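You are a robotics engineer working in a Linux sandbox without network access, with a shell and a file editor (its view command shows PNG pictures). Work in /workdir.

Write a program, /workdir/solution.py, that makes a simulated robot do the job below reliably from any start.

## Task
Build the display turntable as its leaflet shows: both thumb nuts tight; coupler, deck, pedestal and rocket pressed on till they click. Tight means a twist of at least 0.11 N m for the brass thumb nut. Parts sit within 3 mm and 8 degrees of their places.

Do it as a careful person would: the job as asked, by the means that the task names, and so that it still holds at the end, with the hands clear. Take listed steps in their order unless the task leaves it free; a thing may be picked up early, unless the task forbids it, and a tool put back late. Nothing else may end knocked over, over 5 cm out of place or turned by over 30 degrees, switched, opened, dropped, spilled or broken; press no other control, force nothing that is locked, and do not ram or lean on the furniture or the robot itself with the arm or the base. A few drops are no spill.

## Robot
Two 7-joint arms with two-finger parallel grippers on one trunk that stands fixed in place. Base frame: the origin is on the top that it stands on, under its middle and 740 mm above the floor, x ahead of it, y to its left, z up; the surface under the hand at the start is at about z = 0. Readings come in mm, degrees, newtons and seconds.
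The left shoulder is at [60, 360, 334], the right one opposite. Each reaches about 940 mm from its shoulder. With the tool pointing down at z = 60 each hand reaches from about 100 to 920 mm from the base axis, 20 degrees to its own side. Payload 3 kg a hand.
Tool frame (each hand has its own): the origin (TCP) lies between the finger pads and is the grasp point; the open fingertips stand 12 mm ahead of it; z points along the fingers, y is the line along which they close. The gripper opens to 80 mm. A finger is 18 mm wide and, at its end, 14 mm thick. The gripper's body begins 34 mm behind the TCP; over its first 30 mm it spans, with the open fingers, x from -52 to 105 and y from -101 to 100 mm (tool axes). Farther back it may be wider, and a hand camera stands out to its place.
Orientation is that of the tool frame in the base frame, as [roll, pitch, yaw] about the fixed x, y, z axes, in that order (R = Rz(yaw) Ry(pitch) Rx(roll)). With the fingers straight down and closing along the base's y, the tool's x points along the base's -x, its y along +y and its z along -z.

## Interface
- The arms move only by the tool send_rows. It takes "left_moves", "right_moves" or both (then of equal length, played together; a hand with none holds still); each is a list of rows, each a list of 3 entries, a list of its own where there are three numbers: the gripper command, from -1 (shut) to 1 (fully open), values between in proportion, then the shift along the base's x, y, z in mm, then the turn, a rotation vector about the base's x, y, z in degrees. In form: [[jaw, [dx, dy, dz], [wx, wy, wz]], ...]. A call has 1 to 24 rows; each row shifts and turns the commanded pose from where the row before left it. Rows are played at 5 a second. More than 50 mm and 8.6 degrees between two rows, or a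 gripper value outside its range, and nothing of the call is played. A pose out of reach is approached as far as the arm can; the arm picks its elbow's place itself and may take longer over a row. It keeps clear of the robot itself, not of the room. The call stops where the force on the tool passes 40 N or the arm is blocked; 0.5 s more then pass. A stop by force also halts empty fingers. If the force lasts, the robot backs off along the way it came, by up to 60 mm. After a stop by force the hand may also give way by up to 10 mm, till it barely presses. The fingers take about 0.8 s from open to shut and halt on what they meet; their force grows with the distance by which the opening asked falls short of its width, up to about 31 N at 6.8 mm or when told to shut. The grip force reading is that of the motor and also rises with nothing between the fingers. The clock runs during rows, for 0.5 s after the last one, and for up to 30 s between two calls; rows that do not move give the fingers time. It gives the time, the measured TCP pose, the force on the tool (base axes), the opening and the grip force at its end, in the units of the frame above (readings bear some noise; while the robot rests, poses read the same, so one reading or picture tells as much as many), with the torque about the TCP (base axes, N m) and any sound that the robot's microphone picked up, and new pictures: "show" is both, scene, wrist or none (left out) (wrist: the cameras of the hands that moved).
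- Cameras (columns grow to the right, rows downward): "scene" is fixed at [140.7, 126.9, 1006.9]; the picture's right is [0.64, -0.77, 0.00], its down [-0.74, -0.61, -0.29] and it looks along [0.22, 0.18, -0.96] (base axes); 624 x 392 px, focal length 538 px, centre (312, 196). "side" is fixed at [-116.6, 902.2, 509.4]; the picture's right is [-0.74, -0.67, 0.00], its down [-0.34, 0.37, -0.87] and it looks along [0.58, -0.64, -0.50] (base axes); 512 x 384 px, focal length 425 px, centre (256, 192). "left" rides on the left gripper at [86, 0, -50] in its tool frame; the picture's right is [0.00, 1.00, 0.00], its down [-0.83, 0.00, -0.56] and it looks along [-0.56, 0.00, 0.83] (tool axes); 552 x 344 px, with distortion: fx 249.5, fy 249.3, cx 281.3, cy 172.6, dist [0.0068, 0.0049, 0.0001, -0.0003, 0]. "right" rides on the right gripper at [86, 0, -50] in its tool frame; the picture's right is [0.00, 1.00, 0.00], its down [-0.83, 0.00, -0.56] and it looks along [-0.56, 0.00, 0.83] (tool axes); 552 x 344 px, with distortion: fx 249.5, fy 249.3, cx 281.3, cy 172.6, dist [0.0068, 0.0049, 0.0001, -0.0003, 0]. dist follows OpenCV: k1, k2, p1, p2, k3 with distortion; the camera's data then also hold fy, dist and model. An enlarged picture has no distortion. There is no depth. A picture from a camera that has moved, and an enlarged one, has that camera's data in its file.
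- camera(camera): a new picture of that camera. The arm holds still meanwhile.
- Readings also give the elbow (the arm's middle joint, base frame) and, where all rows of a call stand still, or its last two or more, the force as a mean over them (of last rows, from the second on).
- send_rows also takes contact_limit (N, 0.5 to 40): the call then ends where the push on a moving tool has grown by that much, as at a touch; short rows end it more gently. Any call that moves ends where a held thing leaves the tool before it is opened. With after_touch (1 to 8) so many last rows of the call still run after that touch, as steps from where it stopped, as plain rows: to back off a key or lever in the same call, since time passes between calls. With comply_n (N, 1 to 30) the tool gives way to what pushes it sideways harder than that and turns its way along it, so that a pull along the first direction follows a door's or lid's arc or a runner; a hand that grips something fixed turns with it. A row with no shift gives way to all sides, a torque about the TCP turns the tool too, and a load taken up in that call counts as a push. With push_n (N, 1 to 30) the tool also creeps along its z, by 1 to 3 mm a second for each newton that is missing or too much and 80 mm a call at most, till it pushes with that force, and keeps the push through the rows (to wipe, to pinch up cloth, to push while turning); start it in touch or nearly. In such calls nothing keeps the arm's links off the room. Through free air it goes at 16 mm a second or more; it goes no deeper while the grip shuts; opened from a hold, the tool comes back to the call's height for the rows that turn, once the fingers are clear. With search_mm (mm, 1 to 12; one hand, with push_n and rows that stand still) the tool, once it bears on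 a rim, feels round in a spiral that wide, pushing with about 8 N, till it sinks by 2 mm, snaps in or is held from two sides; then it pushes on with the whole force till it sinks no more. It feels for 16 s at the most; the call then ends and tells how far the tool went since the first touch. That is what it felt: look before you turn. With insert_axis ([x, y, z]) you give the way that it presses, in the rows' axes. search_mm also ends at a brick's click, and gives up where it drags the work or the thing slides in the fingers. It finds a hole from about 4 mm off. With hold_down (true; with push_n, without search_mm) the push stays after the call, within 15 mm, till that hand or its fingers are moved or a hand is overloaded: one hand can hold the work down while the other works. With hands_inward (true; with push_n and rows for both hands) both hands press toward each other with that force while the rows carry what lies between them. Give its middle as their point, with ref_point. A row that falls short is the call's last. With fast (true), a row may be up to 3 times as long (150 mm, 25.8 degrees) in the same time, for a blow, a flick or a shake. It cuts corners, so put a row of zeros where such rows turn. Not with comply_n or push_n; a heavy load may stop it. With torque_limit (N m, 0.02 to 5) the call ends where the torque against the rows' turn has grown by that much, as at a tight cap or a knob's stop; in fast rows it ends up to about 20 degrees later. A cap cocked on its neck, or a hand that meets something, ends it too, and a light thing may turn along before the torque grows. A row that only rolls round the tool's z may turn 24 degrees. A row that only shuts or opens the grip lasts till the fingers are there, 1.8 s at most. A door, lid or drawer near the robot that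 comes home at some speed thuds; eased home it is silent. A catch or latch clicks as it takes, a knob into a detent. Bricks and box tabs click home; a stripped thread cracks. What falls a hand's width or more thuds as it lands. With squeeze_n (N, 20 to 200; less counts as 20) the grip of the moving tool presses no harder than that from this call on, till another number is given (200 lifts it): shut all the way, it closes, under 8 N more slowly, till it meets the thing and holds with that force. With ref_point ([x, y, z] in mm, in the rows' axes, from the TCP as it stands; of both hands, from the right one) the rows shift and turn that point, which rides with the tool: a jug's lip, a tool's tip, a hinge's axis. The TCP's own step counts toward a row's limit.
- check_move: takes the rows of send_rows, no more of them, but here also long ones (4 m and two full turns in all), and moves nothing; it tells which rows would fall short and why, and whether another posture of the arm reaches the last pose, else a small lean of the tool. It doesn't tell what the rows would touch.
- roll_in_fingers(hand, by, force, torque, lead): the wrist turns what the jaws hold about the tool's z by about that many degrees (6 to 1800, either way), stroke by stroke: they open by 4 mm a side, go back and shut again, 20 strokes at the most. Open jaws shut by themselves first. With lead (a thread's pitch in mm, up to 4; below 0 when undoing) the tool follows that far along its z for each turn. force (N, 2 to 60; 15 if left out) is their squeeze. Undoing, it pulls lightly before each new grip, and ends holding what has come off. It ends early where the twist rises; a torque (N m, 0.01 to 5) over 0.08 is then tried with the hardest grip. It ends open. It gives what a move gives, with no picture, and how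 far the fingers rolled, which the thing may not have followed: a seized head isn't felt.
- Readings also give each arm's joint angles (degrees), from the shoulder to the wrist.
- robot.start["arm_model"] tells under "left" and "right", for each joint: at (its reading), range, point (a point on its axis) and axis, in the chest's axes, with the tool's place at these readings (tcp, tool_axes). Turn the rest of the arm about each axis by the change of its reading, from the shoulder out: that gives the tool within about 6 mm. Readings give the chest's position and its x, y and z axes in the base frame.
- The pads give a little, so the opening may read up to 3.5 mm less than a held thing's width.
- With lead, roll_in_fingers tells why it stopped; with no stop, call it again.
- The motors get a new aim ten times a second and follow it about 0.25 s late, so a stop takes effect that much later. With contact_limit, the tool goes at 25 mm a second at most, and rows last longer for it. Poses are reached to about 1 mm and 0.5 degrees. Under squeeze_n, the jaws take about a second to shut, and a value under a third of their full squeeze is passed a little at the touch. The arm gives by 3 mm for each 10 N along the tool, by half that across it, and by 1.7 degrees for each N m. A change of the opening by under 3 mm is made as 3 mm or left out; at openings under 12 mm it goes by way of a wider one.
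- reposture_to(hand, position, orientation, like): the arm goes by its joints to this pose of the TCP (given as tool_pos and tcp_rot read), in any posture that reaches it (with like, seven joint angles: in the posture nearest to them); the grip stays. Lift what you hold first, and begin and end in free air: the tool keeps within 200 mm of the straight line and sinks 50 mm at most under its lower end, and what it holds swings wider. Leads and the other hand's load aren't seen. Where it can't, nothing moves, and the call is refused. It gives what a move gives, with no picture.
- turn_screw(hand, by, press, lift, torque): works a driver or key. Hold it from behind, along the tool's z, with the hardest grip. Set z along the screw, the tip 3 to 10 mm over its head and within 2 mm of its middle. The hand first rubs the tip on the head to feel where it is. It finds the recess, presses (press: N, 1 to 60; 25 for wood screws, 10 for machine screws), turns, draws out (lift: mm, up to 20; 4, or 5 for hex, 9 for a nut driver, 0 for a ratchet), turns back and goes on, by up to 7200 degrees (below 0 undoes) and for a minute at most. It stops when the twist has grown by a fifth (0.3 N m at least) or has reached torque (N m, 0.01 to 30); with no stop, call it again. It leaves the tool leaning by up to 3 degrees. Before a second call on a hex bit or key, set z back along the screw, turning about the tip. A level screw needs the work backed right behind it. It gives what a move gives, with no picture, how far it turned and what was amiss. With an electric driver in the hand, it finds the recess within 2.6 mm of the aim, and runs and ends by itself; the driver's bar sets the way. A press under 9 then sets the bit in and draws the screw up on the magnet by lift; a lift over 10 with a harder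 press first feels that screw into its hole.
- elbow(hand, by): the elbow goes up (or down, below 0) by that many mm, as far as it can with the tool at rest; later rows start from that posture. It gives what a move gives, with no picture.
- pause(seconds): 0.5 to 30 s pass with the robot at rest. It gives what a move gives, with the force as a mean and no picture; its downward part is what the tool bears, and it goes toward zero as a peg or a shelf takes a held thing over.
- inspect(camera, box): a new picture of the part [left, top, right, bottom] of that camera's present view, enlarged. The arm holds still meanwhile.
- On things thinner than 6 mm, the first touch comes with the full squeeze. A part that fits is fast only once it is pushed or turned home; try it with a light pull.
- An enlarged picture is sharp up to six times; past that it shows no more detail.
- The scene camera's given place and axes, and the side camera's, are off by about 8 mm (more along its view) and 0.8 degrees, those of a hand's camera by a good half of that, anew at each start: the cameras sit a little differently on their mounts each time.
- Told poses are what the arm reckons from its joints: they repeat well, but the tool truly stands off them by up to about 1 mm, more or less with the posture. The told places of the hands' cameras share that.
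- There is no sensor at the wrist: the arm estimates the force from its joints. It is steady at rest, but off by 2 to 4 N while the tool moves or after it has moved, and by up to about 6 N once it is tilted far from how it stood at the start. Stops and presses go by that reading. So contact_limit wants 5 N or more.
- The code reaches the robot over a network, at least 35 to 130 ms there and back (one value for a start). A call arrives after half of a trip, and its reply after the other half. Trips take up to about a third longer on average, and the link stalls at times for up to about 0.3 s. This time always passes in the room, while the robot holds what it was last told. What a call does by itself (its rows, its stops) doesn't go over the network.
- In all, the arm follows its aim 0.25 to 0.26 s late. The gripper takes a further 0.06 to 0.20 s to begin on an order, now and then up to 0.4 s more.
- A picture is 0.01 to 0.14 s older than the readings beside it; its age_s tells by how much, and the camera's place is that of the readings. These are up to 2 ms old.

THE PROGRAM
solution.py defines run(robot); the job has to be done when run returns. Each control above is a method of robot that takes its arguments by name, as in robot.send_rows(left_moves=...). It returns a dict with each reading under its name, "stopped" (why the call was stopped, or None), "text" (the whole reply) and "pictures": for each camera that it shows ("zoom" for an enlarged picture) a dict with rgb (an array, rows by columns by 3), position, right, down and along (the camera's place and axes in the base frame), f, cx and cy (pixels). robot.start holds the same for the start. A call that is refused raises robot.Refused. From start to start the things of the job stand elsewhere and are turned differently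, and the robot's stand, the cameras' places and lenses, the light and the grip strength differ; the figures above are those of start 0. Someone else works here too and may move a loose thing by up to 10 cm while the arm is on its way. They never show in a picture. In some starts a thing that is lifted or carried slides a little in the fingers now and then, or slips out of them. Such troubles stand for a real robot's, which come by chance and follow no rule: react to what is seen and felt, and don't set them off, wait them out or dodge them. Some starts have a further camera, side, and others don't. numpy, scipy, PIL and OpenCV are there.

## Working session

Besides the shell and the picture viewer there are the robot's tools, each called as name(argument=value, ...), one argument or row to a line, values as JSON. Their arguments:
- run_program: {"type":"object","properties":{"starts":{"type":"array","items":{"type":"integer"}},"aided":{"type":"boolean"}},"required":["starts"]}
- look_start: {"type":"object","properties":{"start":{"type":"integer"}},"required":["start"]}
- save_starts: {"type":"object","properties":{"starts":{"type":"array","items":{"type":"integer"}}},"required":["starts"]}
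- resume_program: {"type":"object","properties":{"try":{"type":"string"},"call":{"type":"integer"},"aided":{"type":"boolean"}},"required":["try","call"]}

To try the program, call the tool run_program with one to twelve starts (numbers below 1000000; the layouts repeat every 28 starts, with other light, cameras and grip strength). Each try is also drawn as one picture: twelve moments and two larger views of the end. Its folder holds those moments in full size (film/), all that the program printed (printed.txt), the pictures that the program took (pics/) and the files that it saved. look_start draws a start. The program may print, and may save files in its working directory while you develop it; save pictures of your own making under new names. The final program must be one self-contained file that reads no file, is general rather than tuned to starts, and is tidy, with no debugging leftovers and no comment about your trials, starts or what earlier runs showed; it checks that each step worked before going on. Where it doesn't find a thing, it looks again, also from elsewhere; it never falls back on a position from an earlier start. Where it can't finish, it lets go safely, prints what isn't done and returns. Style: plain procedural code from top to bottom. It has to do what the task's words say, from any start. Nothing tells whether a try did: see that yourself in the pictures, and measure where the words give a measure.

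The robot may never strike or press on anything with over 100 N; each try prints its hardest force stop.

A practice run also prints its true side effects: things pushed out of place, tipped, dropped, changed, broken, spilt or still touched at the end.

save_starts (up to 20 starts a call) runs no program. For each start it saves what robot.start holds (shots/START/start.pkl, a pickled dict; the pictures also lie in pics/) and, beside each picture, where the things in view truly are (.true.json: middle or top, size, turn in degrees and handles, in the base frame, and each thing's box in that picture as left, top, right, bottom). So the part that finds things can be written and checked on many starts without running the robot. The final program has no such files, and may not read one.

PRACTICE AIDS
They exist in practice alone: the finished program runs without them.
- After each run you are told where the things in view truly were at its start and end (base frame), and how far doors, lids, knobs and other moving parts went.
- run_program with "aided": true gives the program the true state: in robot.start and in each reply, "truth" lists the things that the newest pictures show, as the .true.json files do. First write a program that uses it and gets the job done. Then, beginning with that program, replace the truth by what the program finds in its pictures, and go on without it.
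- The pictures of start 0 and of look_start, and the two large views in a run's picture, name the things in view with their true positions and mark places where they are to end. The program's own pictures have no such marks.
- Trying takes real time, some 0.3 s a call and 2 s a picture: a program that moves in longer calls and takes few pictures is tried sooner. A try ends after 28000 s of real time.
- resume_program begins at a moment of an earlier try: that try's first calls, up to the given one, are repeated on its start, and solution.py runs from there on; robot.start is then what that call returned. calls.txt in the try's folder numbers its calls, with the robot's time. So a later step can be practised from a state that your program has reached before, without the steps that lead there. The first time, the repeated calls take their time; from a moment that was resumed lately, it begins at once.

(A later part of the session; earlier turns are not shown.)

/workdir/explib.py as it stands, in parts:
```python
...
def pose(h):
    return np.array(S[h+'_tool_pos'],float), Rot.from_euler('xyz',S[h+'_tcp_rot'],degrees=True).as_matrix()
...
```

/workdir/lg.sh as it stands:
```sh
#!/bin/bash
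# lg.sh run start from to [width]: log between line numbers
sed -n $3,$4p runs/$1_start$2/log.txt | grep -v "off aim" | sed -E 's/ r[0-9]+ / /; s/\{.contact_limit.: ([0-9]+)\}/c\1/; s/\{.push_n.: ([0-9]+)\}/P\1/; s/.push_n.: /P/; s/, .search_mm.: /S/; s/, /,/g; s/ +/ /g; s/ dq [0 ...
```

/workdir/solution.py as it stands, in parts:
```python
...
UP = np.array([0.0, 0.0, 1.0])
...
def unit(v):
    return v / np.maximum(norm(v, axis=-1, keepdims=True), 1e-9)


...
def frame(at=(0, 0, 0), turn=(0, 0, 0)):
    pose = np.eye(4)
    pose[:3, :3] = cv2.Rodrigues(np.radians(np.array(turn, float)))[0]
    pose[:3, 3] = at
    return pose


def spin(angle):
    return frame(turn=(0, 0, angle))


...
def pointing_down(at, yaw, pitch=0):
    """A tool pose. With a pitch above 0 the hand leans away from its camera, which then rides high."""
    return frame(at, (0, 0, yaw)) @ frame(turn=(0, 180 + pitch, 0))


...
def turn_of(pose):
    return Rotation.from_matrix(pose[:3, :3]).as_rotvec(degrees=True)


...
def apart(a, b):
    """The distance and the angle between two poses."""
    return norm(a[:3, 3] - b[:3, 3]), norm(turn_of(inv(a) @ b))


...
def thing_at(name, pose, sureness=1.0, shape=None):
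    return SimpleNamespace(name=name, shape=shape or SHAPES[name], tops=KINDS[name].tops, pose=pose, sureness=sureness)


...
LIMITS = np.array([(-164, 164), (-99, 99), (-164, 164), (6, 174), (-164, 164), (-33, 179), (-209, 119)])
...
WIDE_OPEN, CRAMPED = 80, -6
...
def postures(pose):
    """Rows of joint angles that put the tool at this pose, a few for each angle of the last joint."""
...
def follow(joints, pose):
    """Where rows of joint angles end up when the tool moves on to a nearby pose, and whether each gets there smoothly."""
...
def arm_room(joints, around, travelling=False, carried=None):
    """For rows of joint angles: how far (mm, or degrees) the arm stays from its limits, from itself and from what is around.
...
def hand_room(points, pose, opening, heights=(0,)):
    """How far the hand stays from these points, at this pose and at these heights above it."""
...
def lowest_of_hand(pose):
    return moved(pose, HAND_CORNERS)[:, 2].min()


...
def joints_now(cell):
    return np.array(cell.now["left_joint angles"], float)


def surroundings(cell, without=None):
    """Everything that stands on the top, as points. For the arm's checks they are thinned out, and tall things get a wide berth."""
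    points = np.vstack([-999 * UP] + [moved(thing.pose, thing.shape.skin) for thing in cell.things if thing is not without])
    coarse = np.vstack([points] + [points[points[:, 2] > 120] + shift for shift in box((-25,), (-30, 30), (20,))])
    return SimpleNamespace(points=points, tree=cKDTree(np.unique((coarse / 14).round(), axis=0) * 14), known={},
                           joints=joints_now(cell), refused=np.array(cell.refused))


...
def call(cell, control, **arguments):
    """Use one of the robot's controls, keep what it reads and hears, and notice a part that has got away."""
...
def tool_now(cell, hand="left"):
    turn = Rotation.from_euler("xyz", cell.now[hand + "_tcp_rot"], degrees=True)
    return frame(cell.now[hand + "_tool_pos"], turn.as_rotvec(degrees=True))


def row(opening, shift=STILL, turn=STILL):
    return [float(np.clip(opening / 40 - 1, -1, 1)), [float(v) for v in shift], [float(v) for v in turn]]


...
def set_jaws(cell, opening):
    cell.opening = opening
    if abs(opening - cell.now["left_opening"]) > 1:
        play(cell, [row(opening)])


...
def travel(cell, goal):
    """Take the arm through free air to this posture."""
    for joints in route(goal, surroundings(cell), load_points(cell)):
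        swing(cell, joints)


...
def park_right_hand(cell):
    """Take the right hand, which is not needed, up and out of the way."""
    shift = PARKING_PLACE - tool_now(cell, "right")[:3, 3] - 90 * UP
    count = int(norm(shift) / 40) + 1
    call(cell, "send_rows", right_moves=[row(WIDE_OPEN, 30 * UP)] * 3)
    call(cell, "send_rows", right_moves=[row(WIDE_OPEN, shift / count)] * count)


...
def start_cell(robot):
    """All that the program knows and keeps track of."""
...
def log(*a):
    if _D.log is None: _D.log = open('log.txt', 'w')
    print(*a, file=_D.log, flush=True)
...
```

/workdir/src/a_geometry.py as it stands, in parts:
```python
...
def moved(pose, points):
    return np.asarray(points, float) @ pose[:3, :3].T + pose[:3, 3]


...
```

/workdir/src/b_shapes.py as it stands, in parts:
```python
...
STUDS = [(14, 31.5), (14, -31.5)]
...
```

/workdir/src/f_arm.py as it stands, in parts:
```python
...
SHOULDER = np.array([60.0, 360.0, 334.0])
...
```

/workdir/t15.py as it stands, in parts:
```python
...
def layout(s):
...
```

```bash
cd /workdir; ls runs/040_start122 | grep -v dbg_; ./lg.sh 040 121 395 525 200
```

```text
calls.txt
film
film.png
log.txt
pics
printed.txt
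solution.py
 #305 t573.6 roll0{'by': 110} [322.2,406.2,64.0] [D,-0.1,111.1] F[1.0,0.9,-0.9] w27.8  fingers rolled: 63.0; strokes: 3; stopped: the twist at the wrist rose to the torque asked for
 #306 t577.2 send15 [322.5,406.6,63.9] [D,0.0,-143.6] F[0.9,1.4,-1.2] w23.8 
 #307 t578.5 send3 [322.2,406.5,80.5] [D,0.0,-143.9] F[1.7,0.2,-0.5] w23.8 
 #308 t579.5 send2 [321.8,406.3,109.5] [D,0.0,-143.9] F[1.3,1.0,-1.3] w23.8 
 #309 t580.9 send1 [321.9,406.3,109.3] [D,0.0,-143.8] F[1.0,0.6,-1.2] w80.0 
track [291.64 420.79 -0.37 0. 0. -91.98] 0.89 T[291.0,421.0,28.0] y-92.0 t0 d1.2
seen nut [0.05 -0.19 0.15 0. 0. 0. ] [0.69,0.68,0.69] T[322.0,406.0,55.0] y-173.0 t0 d0.6
===== nut True 582.3
 #313 t583.5 send1 [322.4,407.1,109.1] [D,0.0,-143.9] F[0.6,0.7,-0.8] w80.0 
strokes 96 [259.68 407.89 63.53 155.88 90. -0. ] [72. 12. -97. 163. -147. -22. 3.]
 #314 t588.1 repo0 [501.9,655.4,229.5] [140.0,19.2,152.8] F[0.0,0.6,1] w80.0 
 #315 t591.8 repo0 [433.4,540.2,195.5] [147.6,2.5,98.1] F[0.3,0.8,1] w80.0 
 #316 t593.8 repo0 [259.7,408.6,108.2] [D,-0.1,60.0] F[0.9,0.2,-0.4] w80.0 
track [291.69 421.02 -0.54 0. 0. -92.02] 0.88 T[291.0,421.0,28.0] y-92.0 t0 d0.7
sharpen [-0.11 0.19 0. ] 0.63
 #320 t596.8 send1 [259.8,408.5,108.1] [D,-0.1,60.1] F[1.0,-0.3,-0.2] w24.2 
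 #321 t597.6 send1 [259.9,408.4,103.7] [D,0.0,60.1] F[0.7,0.1,0.4] w24.2 
 #322 t600.3 send9c9 [259.2,408.5,63.9] [D,0.0,60.0] F[1.0,-0.5,0.7] w24.2 
 #323 t607.8 send24 [259.9,408.2,64.0] [D,0.1,-12.2] F[2.3,0.4,0.3] w17.0 
 #324 t612.9 send24 [259.6,408.6,63.9] [D,0.1,52.2] F[1.0,0.8,-0.5] w24.0  stopped in row 16 the arm was blocked (arm near the robot's body)
TROUBLE the hand was stopped while it spun the nut
===== nut True 612.9
 #325 t614.1 send3 [259.3,409.1,79.9] [D,0.1,52.2] F[0.8,1.0,-0.2] w24.0 
 #326 t615.2 send2 [259.5,408.6,108.0] [D,0.1,52.1] F[0.8,0.8,-0.2] w24.0 
 #327 t616.2 send2 [259.3,408.0,108.1] [D,0.0,60.1] F[0.4,1.9,-0.6] w24.0 
strokes 96 [259.6 408.33 63.36 145.62 105.8 -0. ] [72. 14. -98. 164. -141. -23. 9.]
 #328 t617.8 repo0 [259.7,408.6,108.1] [D,0.0,72.0] F[-0.3,1.1,-0.6] w24.0 
 #329 t619.2 send1 [259.7,408.7,108.1] [D,0.0,71.9] F[-0.2,1.1,-0.5] w80.0 
track [291.12 421.06 -0.46 0. 0. -92.39] 0.85 T[291.0,421.0,28.0] y-93.0 t0 d0.6
sharpen [-0.05 0.18 0. ] 0.56
 #333 t622.1 send1 [259.7,408.6,108.0] [D,0.0,71.9] F[-0.2,1.0,-0.5] w24.2 
 #334 t623.0 send1 [259.7,408.6,103.7] [D,0.0,71.9] F[1.8,1.0,-0.3] w24.2 
 #335 t625.7 send9c9 [259.2,408.3,69.7] [D,0.0,71.9] F[0.7,0.8,-0.3] w24.2  stopped in row 9 the arm was blocked (arm near the robot's body)
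TROUBLE something is in the way of the fingers at the nut
===== nut True 625.7
 #336 t626.9 send3 [259.2,408.7,85.9] [D,0.0,71.9] F[0.9,1.1,-0.1] w24.2 
 #337 t628.1 send2 [259.5,408.0,108.7] [D,0.0,71.9] F[1.1,0.5,-0.9] w24.2 
 #338 t628.9 send1 [259.4,408.1,108.6] [D,0.0,71.9] F[1.1,0.4,-1.1] w24.2 
strokes 72 [259.02 408.56 63.44 171.19 55.62 -0. ] [72. 9. -95. 162. -153. -21. -12.]
 #339 t631.0 repo0 [259.2,409.1,108.5] [D,0.0,35.7] F[0.6,1.0,-0.3] w24.2 
 #340 t632.6 send1 [259.2,409.1,108.4] [D,0.0,35.8] F[0.6,1.0,-0.3] w80.0 
track [291.34 421.27 -0.44 0. 0. -92.35] 0.89 T[291.0,421.0,28.0] y-93.0 t0 d0.2
sharpen [0.25 0.32 -0. ] 0.58
 #344 t635.8 send1 [259.2,409.1,108.3] [D,0.0,35.8] F[0.6,0.9,-0.4] w24.2 
 #345 t636.6 send1 [260.0,409.5,103.5] [D,0.0,35.8] F[0.7,0.8,-0.1] w24.2 
 #346 t639.0 send9c9 [259.7,409.4,63.9] [D,0.1,35.8] F[1.1,0.3,-0.2] w24.2 
 #347 t646.0 roll0{'by': 72} [259.6,408.1,63.9] [D,0.0,-36.1] F[1.1,-0.5,-0.8] w28.0  fingers rolled: 72.0; strokes: 2
 #348 t649.0 send11 [259.7,409.7,64.2] [D,0.0,36.1] F[0.2,-0.1,-0.2] w24.0 
 #349 t656.3 roll0{'by': 72} [259.4,408.8,63.6] [D,0.0,-35.8] F[1.1,0.7,-0.4] w28.0  fingers rolled: 72.0; strokes: 2
 #350 t659.1 send11 [258.8,408.6,64.1] [D,-0.3,36.3] F[0.2,0.4,-0.6] w24.0 
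 #351 t666.4 roll0{'by': 72} [258.8,408.6,63.9] [D,-0.1,-36.1] F[1.5,0.6,0.5] w28.0  fingers rolled: 72.0; strokes: 2
 #352 t669.2 send11 [259.7,408.9,64.3] [D,0.2,36.3] F[1.3,0.6,-0.3] w24.0 
 #353 t676.4 roll0{'by': 72} [260.0,408.7,64.1] [D,0.1,-36.0] F[1.6,0.9,0.5] w28.0  fingers rolled: 72.0; strokes: 2
 #354 t679.3 send11 [259.3,408.7,62.4] [D,0.1,36.3] F[1.1,1.2,0.3] w24.0 
 #355 t686.2 roll0{'by': 72} [259.3,407.9,62.1] [D,0.0,-35.8] F[1.5,0.7,-0.2] w28.0  fingers rolled: 72.0; strokes: 2
 #356 t689.1 send11 [259.3,408.8,63.3] [D,-0.1,36.2] F[1.4,0.2,0.5] w24.0 
 #357 t696.3 roll0{'by': 72} [258.6,407.7,64.2] [D,-0.2,-36.0] F[1.4,0.0,-0.6] w28.0  fingers rolled: 72.0; strokes: 2
 #358 t699.1 send11 [260.0,409.3,62.5] [D,0.2,36.4] F[1.1,-0.1,-0.3] w24.0 
 #359 t706.4 roll0{'by': 72} [259.8,407.0,62.4] [D,0.1,-36.1] F[1.1,0.7,-0.7] w28.0  fingers rolled: 72.0; strokes: 2
 #360 t709.2 send11 [259.2,410.0,63.5] [D,0.1,36.4] F[1.9,-0.2,-0.6] w24.0 
 #361 t716.2 roll0{'by': 72} [259.2,409.8,63.8] [D,-0.2,-35.8] F[0.6,0.5,1.1] w28.0  fingers rolled: 72.0; strokes: 2
 #362 t719.0 send11 [259.8,408.7,63.8] [D,0.2,36.2] F[0.6,1.3,0.0] w24.0 
 #363 t726.0 roll0{'by': 72} [258.0,408.9,64.6] [D,0.1,-36.0] F[0.5,0.1,-1.1] w27.8  fingers rolled: 72.0; strokes: 2
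 #364 t728.8 send11 [258.6,409.5,62.7] [D,0.0,36.1] F[0.3,0.7,-0.3] w23.8 
 #365 t736.1 roll0{'by': 72} [258.6,409.6,63.2] [D,-0.1,-35.7] F[0.5,0.5,0.5] w28.0  fingers rolled: 72.0; strokes: 2
 #366 t738.9 send11 [260.3,408.5,63.6] [D,-0.3,36.0] F[1.9,1.0,0.2] w24.0 
 #367 t746.2 roll0{'by': 72} [258.9,408.6,64.8] [D,-0.1,-36.1] F[0.6,0.9,0.1] w27.8  fingers rolled: 72.0; strokes: 2
 #368 t749.0 send11 [259.9,408.8,62.7] [D,0.3,36.2] F[1.1,0.1,-0.1] w23.8 
 #369 t756.4 roll0{'by': 72} [260.3,409.3,63.9] [D,0.2,-36.1] F[1.2,0.2,0.0] w28.0  fingers rolled: 72.0; strokes: 2
 #370 t759.2 send11 [259.2,409.2,64.0] [D,-0.2,36.2] F[-0.1,0.4,0.3] w24.0 
 #371 t766.5 roll0{'by': 72} [259.0,409.4,63.5] [D,-0.2,-35.9] F[0.8,0.5,0.9] w27.8  fingers rolled: 72.0; strokes: 2
 #372 t769.3 send11 [259.1,409.3,63.8] [D,0.1,36.2] F[1.1,-0.2,0.3] w23.8 
 #373 t776.6 roll0{'by': 72} [258.8,410.1,65.0] [D,0.0,-35.8] F[1.4,-0.2,0.1] w27.8  fingers rolled: 72.0; strokes: 2
 #374 t779.4 send11 [260.1,409.2,62.9] [D,0.2,36.2] F[0.6,0.5,0.5] w23.8 
 #375 t786.6 roll0{'by': 72} [258.6,409.7,65.0] [D,0.2,-36.1] F[1.1,0.6,-0.3] w28.0  fingers rolled: 72.0; strokes: 2
 #376 t789.5 send11 [259.5,408.6,63.9] [D,0.0,36.1] F[0.5,0.6,-0.2] w24.0 
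 #377 t796.7 roll0{'by': 72} [259.4,408.3,63.6] [D,-0.4,-35.8] F[0.6,1.0,-0.5] w27.8  fingers rolled: 72.0; strokes: 2
 #378 t799.7 send11 [259.7,410.1,64.2] [D,0.3,36.1] F[0.9,1.2,0.8] w23.8 
 #379 t800.9 send3 [258.9,410.3,79.6] [D,0.3,36.0] F[0.2,0.1,0.2] w23.8 
 #380 t801.9 send2 [259.7,409.6,108.6] [D,0.3,36.0] F[0.4,0.1,0.0] w23.8 
 #381 t803.4 send1 [259.6,409.7,108.5] [D,0.3,36.0] F[0.4,0.3,0.2] w80.0 
track [291.88 420.04 -0.71 0. 0. -94.01] 0.86 T[291.0,420.0,28.0] y-94.0 t0 d1.7
seen nut [-0.2 0.12 1.48 -0. -0. 0. ] [0.66,0.66,0.66] T[259.0,408.0,56.0] y69.0 t0 d0.8
TROUBLE the nut has not come tight
===== nut True 804.7
 #385 t805.9 send1 [259.6,409.6,108.5] [D,0.3,36.0] F[0.3,0.3,0.3] w80.0 
strokes 96 [259.48 408.28 63.19 -90. 155.88 0. ] [66. -16. -68. 163. 146. -28. -90.]
 #386 t811.3 repo0 [566.8,443.9,254.4] [144.8,34.9,136.0] F[0.0,0.7,0] w80.0 
refused [65. -3. -75. 158. -0. -25. -44.] [66. -16. -68. 163. 146. -28. -90.] 4 reposture_to was refused: it found no way there; nothing moved
TROUBLE reposture_to was refused: it found no way there; nothing moved
 #387 t813.0 repo0 [616.8,314.1,323.7] [169.7,46.9,154.3] F[0.9,0.9,0] w80.0 
 #388 t816.4 repo0 [410.0,180.2,378.0] [D,-33.7,179.8] F[0.7,-1.2,-1.5] w80.0 
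```

```bash
cd /workdir; cat t22.py t6.py t7.py | head -120; head -c 600 runs/040_start114/calls.txt; sed -n 253p runs/040_start114/calls.txt | cut -c1-600
```

```text
import dev
from dev import *
g=load(*'abcdefg'); globals().update(g)
src=open('src/f_arm.py').read()
def terms(joints):
    axes, elbow, wrist, tool = links(joints)
    _, swing, upper, hinge, fore, pitch, z = axes.transpose(1, 0, 2)
    flange = tool[:, :3, 3] - HAND_LENGTH * z
    shoulder = balls([SHOULDER + 35 * swing - 70 * UP] + [SHOULDER + d * swing for d in (-65, 0, 65)]+ [SHOULDER + d * upper for d in (70, 130, 190)], [77] * 7)
    wr = balls([wrist - d * fore - 80 * pitch for d in (160, 110, 60)] + [wrist + d * pitch for d in (-75, -30, 15)]+ [flange + d * z for d in (-35, 15, 65)], [30, 30, 30, 36, 36, 70, 36, 36, 36])
    hand = balls([tool[:, :3] @ np.r_[ball[:3], 1] for ball in HAND_BALLS], HAND_BALLS[:, 3])
    far=np.hstack([wr,hand])
    out=[]
    for b in (shoulder,FIXED_BALLS[None]):
        G=(norm(far[:, :, None, :3] - b[:, None, :, :3], axis=3) - far[:, :, None, 3] - b[:, None, :, 3])[0]
        out.append((round(G.min(),1),np.unravel_index(G.argmin(),G.shape)))
    return out
if __name__=='__main__':
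  for q,yaw in (([-48,-13,54,164,-156,-26,31],48),([-48,-13,54,164,-156,-26,20],36)):
    j=np.array([q],float); T=links(j)[3][0]
    for z in (134,122,114,110,100,94,80,68):
        P=T.copy(); P[2,3]=z; j,ok=follow(j,P); print(z,j.round(),ok,terms(j))
import pickle,numpy as np
from kin2 import *
from scipy.optimize import minimize
D=pickle.load(open('runs/030_start26/D.pkl','rb'))
ez=np.array([0,0,1.])
def spheres(hand,q,sg=1):
    c=chain(hand,q); n=len(c['p']); S=np.broadcast_to(SH[hand],(n,3)); W,E,p,x,z,f,a6=c['W'],c['E'],c['p'],c['x'],c['z'],c['f'],c['a6']*sg; y=np.cross(z,x); F=p-207*z
    near=[('base',S-334*ez+[0,0,h],72) for h in (0,40)]+[('basetop',S-334*ez+[0,0,h],62) for h in (85,130)]+[('back',S+[-80,0,-290],85)]+[('l1',S-h*ez,57) for h in (160,120)]+[('l1b',S-70*ez-35*sg*c['a2'],57)]+[('sh',S+s*c['a2'],57) for s in (-65,0,65)]+[('up',S+s*c['up'],57) for s in (70,130,190)]
    far=[('elb',E+s*c['a4'],55) for s in (-55,55)]+[('fore',W-s*f,57) for s in (310,260,210)]+[('bar',W-s*f+80*a6,32) for s in (160,110,60)]+[('w5',W+s*a6,50) for s in (75,30)]+[('w6',W-15*a6,48)]+[('l7',F+s*z,46) for s in (-35,15,65)]+[('fl',F+85*z+s*x,30) for s in (30,)]
    far+=[('hand',p-h*z+s*y,28) for s in (-75,-25,25,75) for h in (62,88)]+[('cam',p+88*x-52*z,19),('box',p-40*x-68*z,20),('fing',p-8*z+15*y,15),('fing',p-8*z-15*y,15)]
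    return near,far
def arr(L): return np.stack([s[1] for s in L],1),np.array([s[2] for s in L],float),[s[0] for s in L]
POLE=[('pole',np.array([[30,0,h]],float),16) for h in range(140,900,35)]+[('foot',np.array([[30,0,h]],float),58) for h in (20,60,100)]
def prep(sg):
    out=[]
    for h,p,yaw,pitch,t,qo in D:
        q,_=postures(h,p,down(yaw,pitch),3)
        if len(q)==0: continue
        near,far=spheres(h,q,sg); A,ra,na=arr(near); B,rb,nb=arr(far); o='right' if h=='left' else 'left'
        n2,f2=spheres(o,np.array(qo),sg); C,rc,nc=arr(n2+f2+POLE); nc=['o_'+a for a in nc]
        d1=np.linalg.norm(A[:,:,None]-B[:,None],axis=3)-ra[:,None]-rb
        d1[:,np.array(na)=='up',:5]=999
        d2=np.linalg.norm(C[:,:,None]-B[:,None],axis=3)-rc[:,None]-rb
        d3=(B[:,None,:,2]-rb)*0+999
        out.append((h,p,yaw,pitch,'no clear' not in t,np.concatenate([d1,d2],1).astype(np.float32),q,t))
    return out,na+nc,nb
if __name__=='__main__':
  for sg in (1,-1):
    O,NA,NB=prep(sg)
    cl=np.array([o[5].min((1,2)).max() for o in O]); ok=np.array([o[4] for o in O]); hand=np.array([o[0] for o in O]); ys=np.array([o[1][1] for o in O])
    for nm,m in (('near',(hand=='left')&(np.arange(len(O))<1500)),('pole',(hand=='left')&(np.arange(len(O))>=1500)),('right',hand=='right')):
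        print(sg,nm,' '.join(f"{lo}:{ok[m&(cl>=lo)&(cl<lo+10)].sum()}/{(m&(cl>=lo)&(cl<lo+10)).sum()}" for lo in range(-50,80,10)),'>',ok[m&(cl>=80)].sum(),(m&(cl>=80)).sum())
from t6 import *
import collections
O,NA,NB=prep(-1); NA=np.array(NA); NB=np.array(NB)
GA=list(dict.fromkeys(NA)); GB=list(dict.fromkeys(NB))
M=[np.stack([np.stack([o[5][:,NA==a][:,:,NB==b].min((1,2)) for b in GB],1) for a in GA],1) for o in O]
ok=np.array([o[4] for o in O]); idx=np.cumsum([0]+[len(m) for m in M])[:-1]; MM=np.concatenate(M)
pickle.dump((MM,idx,ok,GA,GB,[o[:4]+(o[6],o[7]) for o in O]),open('/tmp/mm.pkl','wb'))
def clear(x): return np.maximum.reduceat((MM-x[:len(GA),None]-x[len(GA):]).min((1,2)),idx)
def loss(x): c=clear(x); return np.minimum(np.logaddexp(0,-np.where(ok,1,-1)*c/3),4).sum()+0.002*((x-x0)**2).sum()
x0=np.r_[np.full(len(GA),20.),np.zeros(len(GB))]; x=x0.copy(); best=loss(x)
for st in (16,8,4,2):
  for it in range(3):
    for i in range(len(x)):
        for s in (st,-st):
            y=x.copy(); y[i]+=s; l=loss(y)
            if l<best: best,x=l,y; break
  c=clear(x); print(st,best,((c>0)&~ok).sum(),((c<0)&ok).sum())
print(dict(zip(GA,x))); print(dict(zip(GB,x[len(GA):])))
for k in np.flatnonzero(((c>8)&~ok)|((c<-8)&ok))[:70]:
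    m=M[k]-x[:len(GA),None]-x[len(GA):]; j=m.min((1,2)).argmax(); a,b=np.unravel_index(m[j].argmin(),m[j].shape)
    print(O[k][0],O[k][1].round(),round(O[k][2]),round(O[k][3]),ok[k],c[k].round(),GA[a],GB[b],O[k][6][j].round(),(m.min((1,2))>0).sum())
1 1.2 s send_rows
2 5.0 s send_rows
3 7.4 s reposture_to
4 8.4 s send_rows
5 9.5 s pause
6 9.7 s inspect
7 9.8 s inspect
8 14.1 s reposture_to
9 16.1 s send_rows
10 17.2 s pause
11 17.3 s inspect
12 17.5 s inspect
13 19.7 s reposture_to
14 20.8 s pause
15 21.0 s inspect
16 21.1 s inspect
17 22.8 s reposture_to
18 23.9 s pause
19 24.0 s inspect
20 24.2 s inspect
21 26.0 s reposture_to
22 27.1 s pause
23 27.3 s inspect
24 27.4 s inspect
25 35.5 s reposture_to
26 36.6 s pause
27 36.8 s inspect
28 37.0 s inspect
29 37.3 s inspect
30 38.5 s send_rows
31 39.7 s pause
32 39.8 s inspect
33 70.2 s repo253 469.7 s send_rows
```

```bash
cd /workdir; export OMP_NUM_THREADS=1 OPENBLAS_NUM_THREADS=1; cat build.sh dev.py ed.py; cat > /tmp/a.py <<'E'
import sys; sys.path.insert(0,'/workdir')
from t15 import *
for s in range(28):
    th,P=layout(s)
    d=sorted((round(norm(moved(t.pose,t.shape.skin)[:,:2]-SHOULDER[:2],axis=1).min()),t.name) for t in th)
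    studs=norm(moved(P.pose,[(*a,0) for a in STUDS])[:,:2]-SHOULDER[:2],axis=1).round()
    print(s,d[:3],'plinth',P.pose[:2,3],studs)
E
python /tmp/a.py
```

```text
#!/bin/bash
# ./build.sh -> solution.py with logging; ./build.sh final -> the tidy one
if [ "$1" = final ]; then cat src/[a-x]_*.py | grep -v '#dbg$' > solution.py; else cat src/[a-y]_*.py > solution.py; fi
python -m py_compile solution.py && wc -l solution.py
import pickle,glob,time,sys
def load(*names):
    g={}
    exec('\n'.join(open(f).read() for f in sorted(glob.glob('src/*.py')) if f[4] in names),g); return g
globals().update(load(*'abc'))
np.set_printoptions(precision=2,suppress=True,linewidth=200)
def vec(T): return np.r_[T[:3,3],turn_of(T)]
def camT(p):
    T=np.eye(4); T[:3,:3]=Rotation.from_matrix(np.array([p['right'],p['down'],p['along']]).T).as_matrix(); T[:3,3]=p['position']; return T
def readT(r,h):
    T=np.eye(4); T[:3,:3]=Rotation.from_euler('xyz',r[h+'_tcp_rot'],degrees=True).as_matrix(); T[:3,3]=r[h+'_tool_pos']; return T
def mkview(p,fix=np.eye(4)):
    return SimpleNamespace(told=camT(p),camera=camT(p)@fix,f=p['f'],centre=np.array([p['cx'],p['cy']])-0.5,rgb=p['rgb'],size=np.array(p['rgb'].shape[1::-1]),image=cv2.GaussianBlur(p['rgb'].astype(np.float32),(0,0),0.8),screens=[])
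def draw(view,items,scale=2,screens=()):
    im=cv2.resize(np.uint8(view.image)[:,:,::-1],None,fx=scale,fy=scale,interpolation=cv2.INTER_CUBIC)
    for m,T in items:
        for a in (outline(view,m,T,screens)[1]+0.5)*scale-0.5: cv2.circle(im,(int(a[0]*16),int(a[1]*16)),8,(255,0,255),-1,cv2.LINE_AA,4)
    return im
RUNS=sorted(glob.glob('runs/03[12]_*'))
def sub(f,a,b,n=1):
    s=open(f).read(); assert s.count(a)>=1,(f,a); open(f,'w').write(s.replace(a,b) if n==0 else s.replace(a,b,n))
def redef(f,name,new):
    "replace a top-level def"
    import re
    s=open(f).read(); m=re.search(r'^def '+name+r'\(.*?(?=^\S|\Z)',s[s.index('def '+name+'('):].replace('def '+name+'(','def '+name+'(',1),re.S|re.M)
    i=s.index('def '+name+'('); m=re.search(r'\n\n\n(?=\S)',s[i:]); j=i+m.start() if m else len(s.rstrip('\n'))
    open(f,'w').write(s[:i]+new.strip('\n')+s[j:] if new.strip() else s[:i].rstrip('\n')+s[j:])
0 [(130, 'coupler'), (185, 'plinth'), (208, 'motor')] plinth [332. 261.] [324. 265.]
1 [(112, 'nut'), (149, 'spacer'), (182, 'post')] plinth [346. 360.] [318. 256.]
2 [(100, 'coupler'), (132, 'plinth'), (186, 'motor')] plinth [279. 314.] [257. 195.]
3 [(114, 'motor'), (145, 'post'), (192, 'plinth')] plinth [339. 262.] [330. 271.]
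4 [(119, 'coupler'), (173, 'plinth'), (200, 'motor')] plinth [314. 257.] [308. 249.]
5 [(109, 'coupler'), (177, 'spacer'), (190, 'motor')] plinth [290. 120.] [365. 322.]
6 [(129, 'coupler'), (151, 'motor'), (170, 'spacer')] plinth [300. 118.] [374. 329.]
7 [(122, 'coupler'), (170, 'motor'), (205, 'plinth')] plinth [290. 120.] [365. 322.]
8 [(106, 'post'), (194, 'motor'), (198, 'plinth')] plinth [314. 158.] [358. 312.]
9 [(108, 'deck'), (124, 'post'), (140, 'plinth')] plinth [290. 420.] [266. 204.]
10 [(109, 'motor'), (119, 'coupler'), (215, 'plinth')] plinth [340. 170.] [372. 322.]
11 [(122, 'coupler'), (156, 'plinth'), (226, 'spacer')] plinth [264. 164.] [297. 251.]
12 [(117, 'deck'), (192, 'plinth'), (215, 'post')] plinth [333. 473.] [322. 261.]
13 [(128, 'coupler'), (173, 'post'), (184, 'post')] plinth [340. 170.] [372. 322.]
14 [(144, 'coupler'), (149, 'post'), (160, 'motor')] plinth [292. 118.] [367. 326.]
15 [(95, 'coupler'), (128, 'nut'), (182, 'motor')] plinth [232. 112.] [283. 336.]
16 [(125, 'coupler'), (148, 'motor'), (215, 'plinth')] plinth [340. 170.] [372. 322.]
17 [(164, 'plinth'), (183, 'deck'), (318, 'motor')] plinth [312. 452.] [294. 234.]
18 [(126, 'coupler'), (137, 'motor'), (180, 'post')] plinth [290. 120.] [365. 322.]
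19 [(137, 'nut'), (141, 'motor'), (190, 'plinth')] plinth [340. 370.] [312. 249.]
20 [(99, 'coupler'), (200, 'motor'), (203, 'plinth')] plinth [320. 164.] [360. 308.]
21 [(106, 'coupler'), (166, 'nut'), (214, 'motor')] plinth [340. 170.] [372. 322.]
22 [(99, 'post'), (203, 'plinth'), (215, 'motor')] plinth [339. 192.] [360. 308.]
23 [(146, 'post'), (165, 'nut'), (189, 'motor')] plinth [340. 170.] [372. 322.]
24 [(156, 'nut'), (161, 'motor'), (213, 'coupler')] plinth [340. 170.] [372. 322.]
25 [(193, 'plinth'), (195, 'deck'), (256, 'post')] plinth [344. 468.] [329. 269.]
26 [(126, 'motor'), (137, 'coupler'), (205, 'plinth')] plinth [290. 120.] [365. 322.]
27 [(119, 'motor'), (144, 'coupler'), (205, 'plinth')] plinth [290. 120.] [365. 322.]
```

```bash
cd /workdir; export OMP_NUM_THREADS=1 OPENBLAS_NUM_THREADS=1; cp -r src src_bak3; cat > /tmp/a.py <<'E'
import sys; sys.path.insert(0,'/workdir')
from t15 import *
th,P=layout(25)
print("THINGS="+repr([(t.name,t.pose.round(3).tolist()) for t in th]))
E
python /tmp/a.py > /tmp/things.py; cat > probe1.py <<'E'

def run(robot):
    global CRAMPED
    cell = start_cell(robot); park_right_hand(cell)
    cell.things = [thing_at(n, np.array(T)) for n, T in THINGS]
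    seed = int(robot.start['pictures']['left']['rgb'].sum()); rng = np.random.default_rng(seed)
    around = surroundings(cell); D = []
    set_jaws(cell, 30)
    def go(pose, step=12, tag=''):
        shift, turn = pose[:3, 3] - cell.aim[:3, 3], turn_of(pose @ inv(cell.aim))
        n = min(24, int(max(norm(shift) / step, norm(turn) / 7)) + 1)
        q0 = joints_now(cell)
        r = call(cell, 'send_rows', left_moves=[row(30, shift / n, turn / n)] * n)
        d, a = apart(tool_now(cell), pose); ok = d < 2.5 and a < 2 and not r['stopped']
        D.append(dict(tag=tag, q0=q0, q=joints_now(cell), T=tool_now(cell), aim=pose, ok=ok, text='; '.join(l for l in r['text'].split('\n') if not l.startswith(('left_', 'right_', 'chest', 'time'))), F=cell.now['left_ft_force']))
        cell.aim = pose if ok else tool_now(cell)
        return ok
    def clear(T): return lowest_of_hand(T) > 4 and hand_room(around.points, T, 30, (0, 15, 30)) > 6
    while cell.now['time'] < 750:
        stroke = rng.random() < 0.2
        az = np.radians(rng.uniform(-70, 70)); out = np.array([np.cos(az), np.sin(az), 0])
        if stroke: T = pointing_down(SHOULDER * (1 - UP) + out * rng.uniform(185, 240) + 64 * UP, rng.uniform(0, 360))
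        else: T = pointing_down(SHOULDER * (1 - UP) + out * rng.uniform(90, 220) + rng.uniform(12, 125) * UP, rng.uniform(0, 360), rng.uniform(-35, 58))
        if not clear(T): continue
        Q = postures(T)
        if not len(Q): continue
        room = arm_room(Q, around); lim = np.minimum(Q - LIMITS[:, 0], LIMITS[:, 1] - Q).min(1)
        Q = Q[(abs(Q[:, 2]) < 110) & (lim > 4) & (room > (-6 if stroke else -28)) & (room < (40 if stroke else 0)) & (room > room.max() - 6)]
        if not len(Q): continue
        q = Q[rng.integers(len(Q))][None]; way = unit(out * rng.uniform(0.1, 1) + UP * rng.uniform(-0.1, 1)); entry = None
        for k in range(1, 8):
            E = frame(way * 18 * k) @ T; q, ok = follow(q, E)
            if not ok[0] or not clear(E): break
            if arm_room(q, around, True)[0] > 3 and lowest_of_hand(E) > 55: entry = E; break
        if entry is None: continue
        try: travel(cell, q[0])
        except RuntimeError as e: log('TROUBLE', e); continue
        home = cell.aim
        go(T, tag='in')
        if stroke:
            base = cell.aim
            for k in range(6):
                for t in (-60, 60):
                    if clear(base @ spin(t)) and clear(base @ spin(t / 2)):
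                        q0 = joints_now(cell); n = 3; turn = turn_of(base @ spin(t * (k > 0 or .5)) @ inv(cell.aim)); n = int(norm(turn) / 24) + 1
                        aim = frame(cell.aim[:3, 3], turn) @ frame(-cell.aim[:3, 3]) @ cell.aim
                        try: r = call(cell, 'send_rows', left_moves=[row(30, turn=turn[2] / n * UP)] * n)
                        except RuntimeError as e: log('TROUBLE', e); break
                        d, a = apart(tool_now(cell), aim); ok = d < 2.5 and a < 2 and not r['stopped']
                        D.append(dict(tag='stroke', q0=q0, q=joints_now(cell), T=tool_now(cell), aim=aim, ok=ok, text='; '.join(l for l in r['text'].split('\n') if not l.startswith(('left_', 'right_', 'chest', 'time'))), F=cell.now['left_ft_force']))
                        cell.aim = aim if ok else tool_now(cell)
        else:
            for k in range(5):
                here = cell.aim; v = unit(-out + rng.normal(0, 0.4, 3) * (1, 1, 1.6))
                B = frame(here[:3, 3] + out * 14 + way * 6, rng.normal(0, (4, 4, 14))) @ frame(-here[:3, 3]) @ here; N = frame(v * 38) @ B
                if clear(B) and clear(N): go(B, 25, 'back'); go(N, 8, 'in')
        go(frame(out * 15) @ cell.aim, 25, 'back'); go(home, 25, 'home')
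        if arm_room(joints_now(cell)[None], around, True)[0] < -3: go(frame(out * 50) @ cell.aim, 25, 'home')
        _pickle.dump(D, open('D.pkl', 'wb'))
    print(len(D))
E
cat src/[a-y]_*.py /tmp/things.py probe1.py > solution.py; python -m py_compile solution.py; cp solution.py /tmp/probe_sol.py
```

```text
(no output)
```

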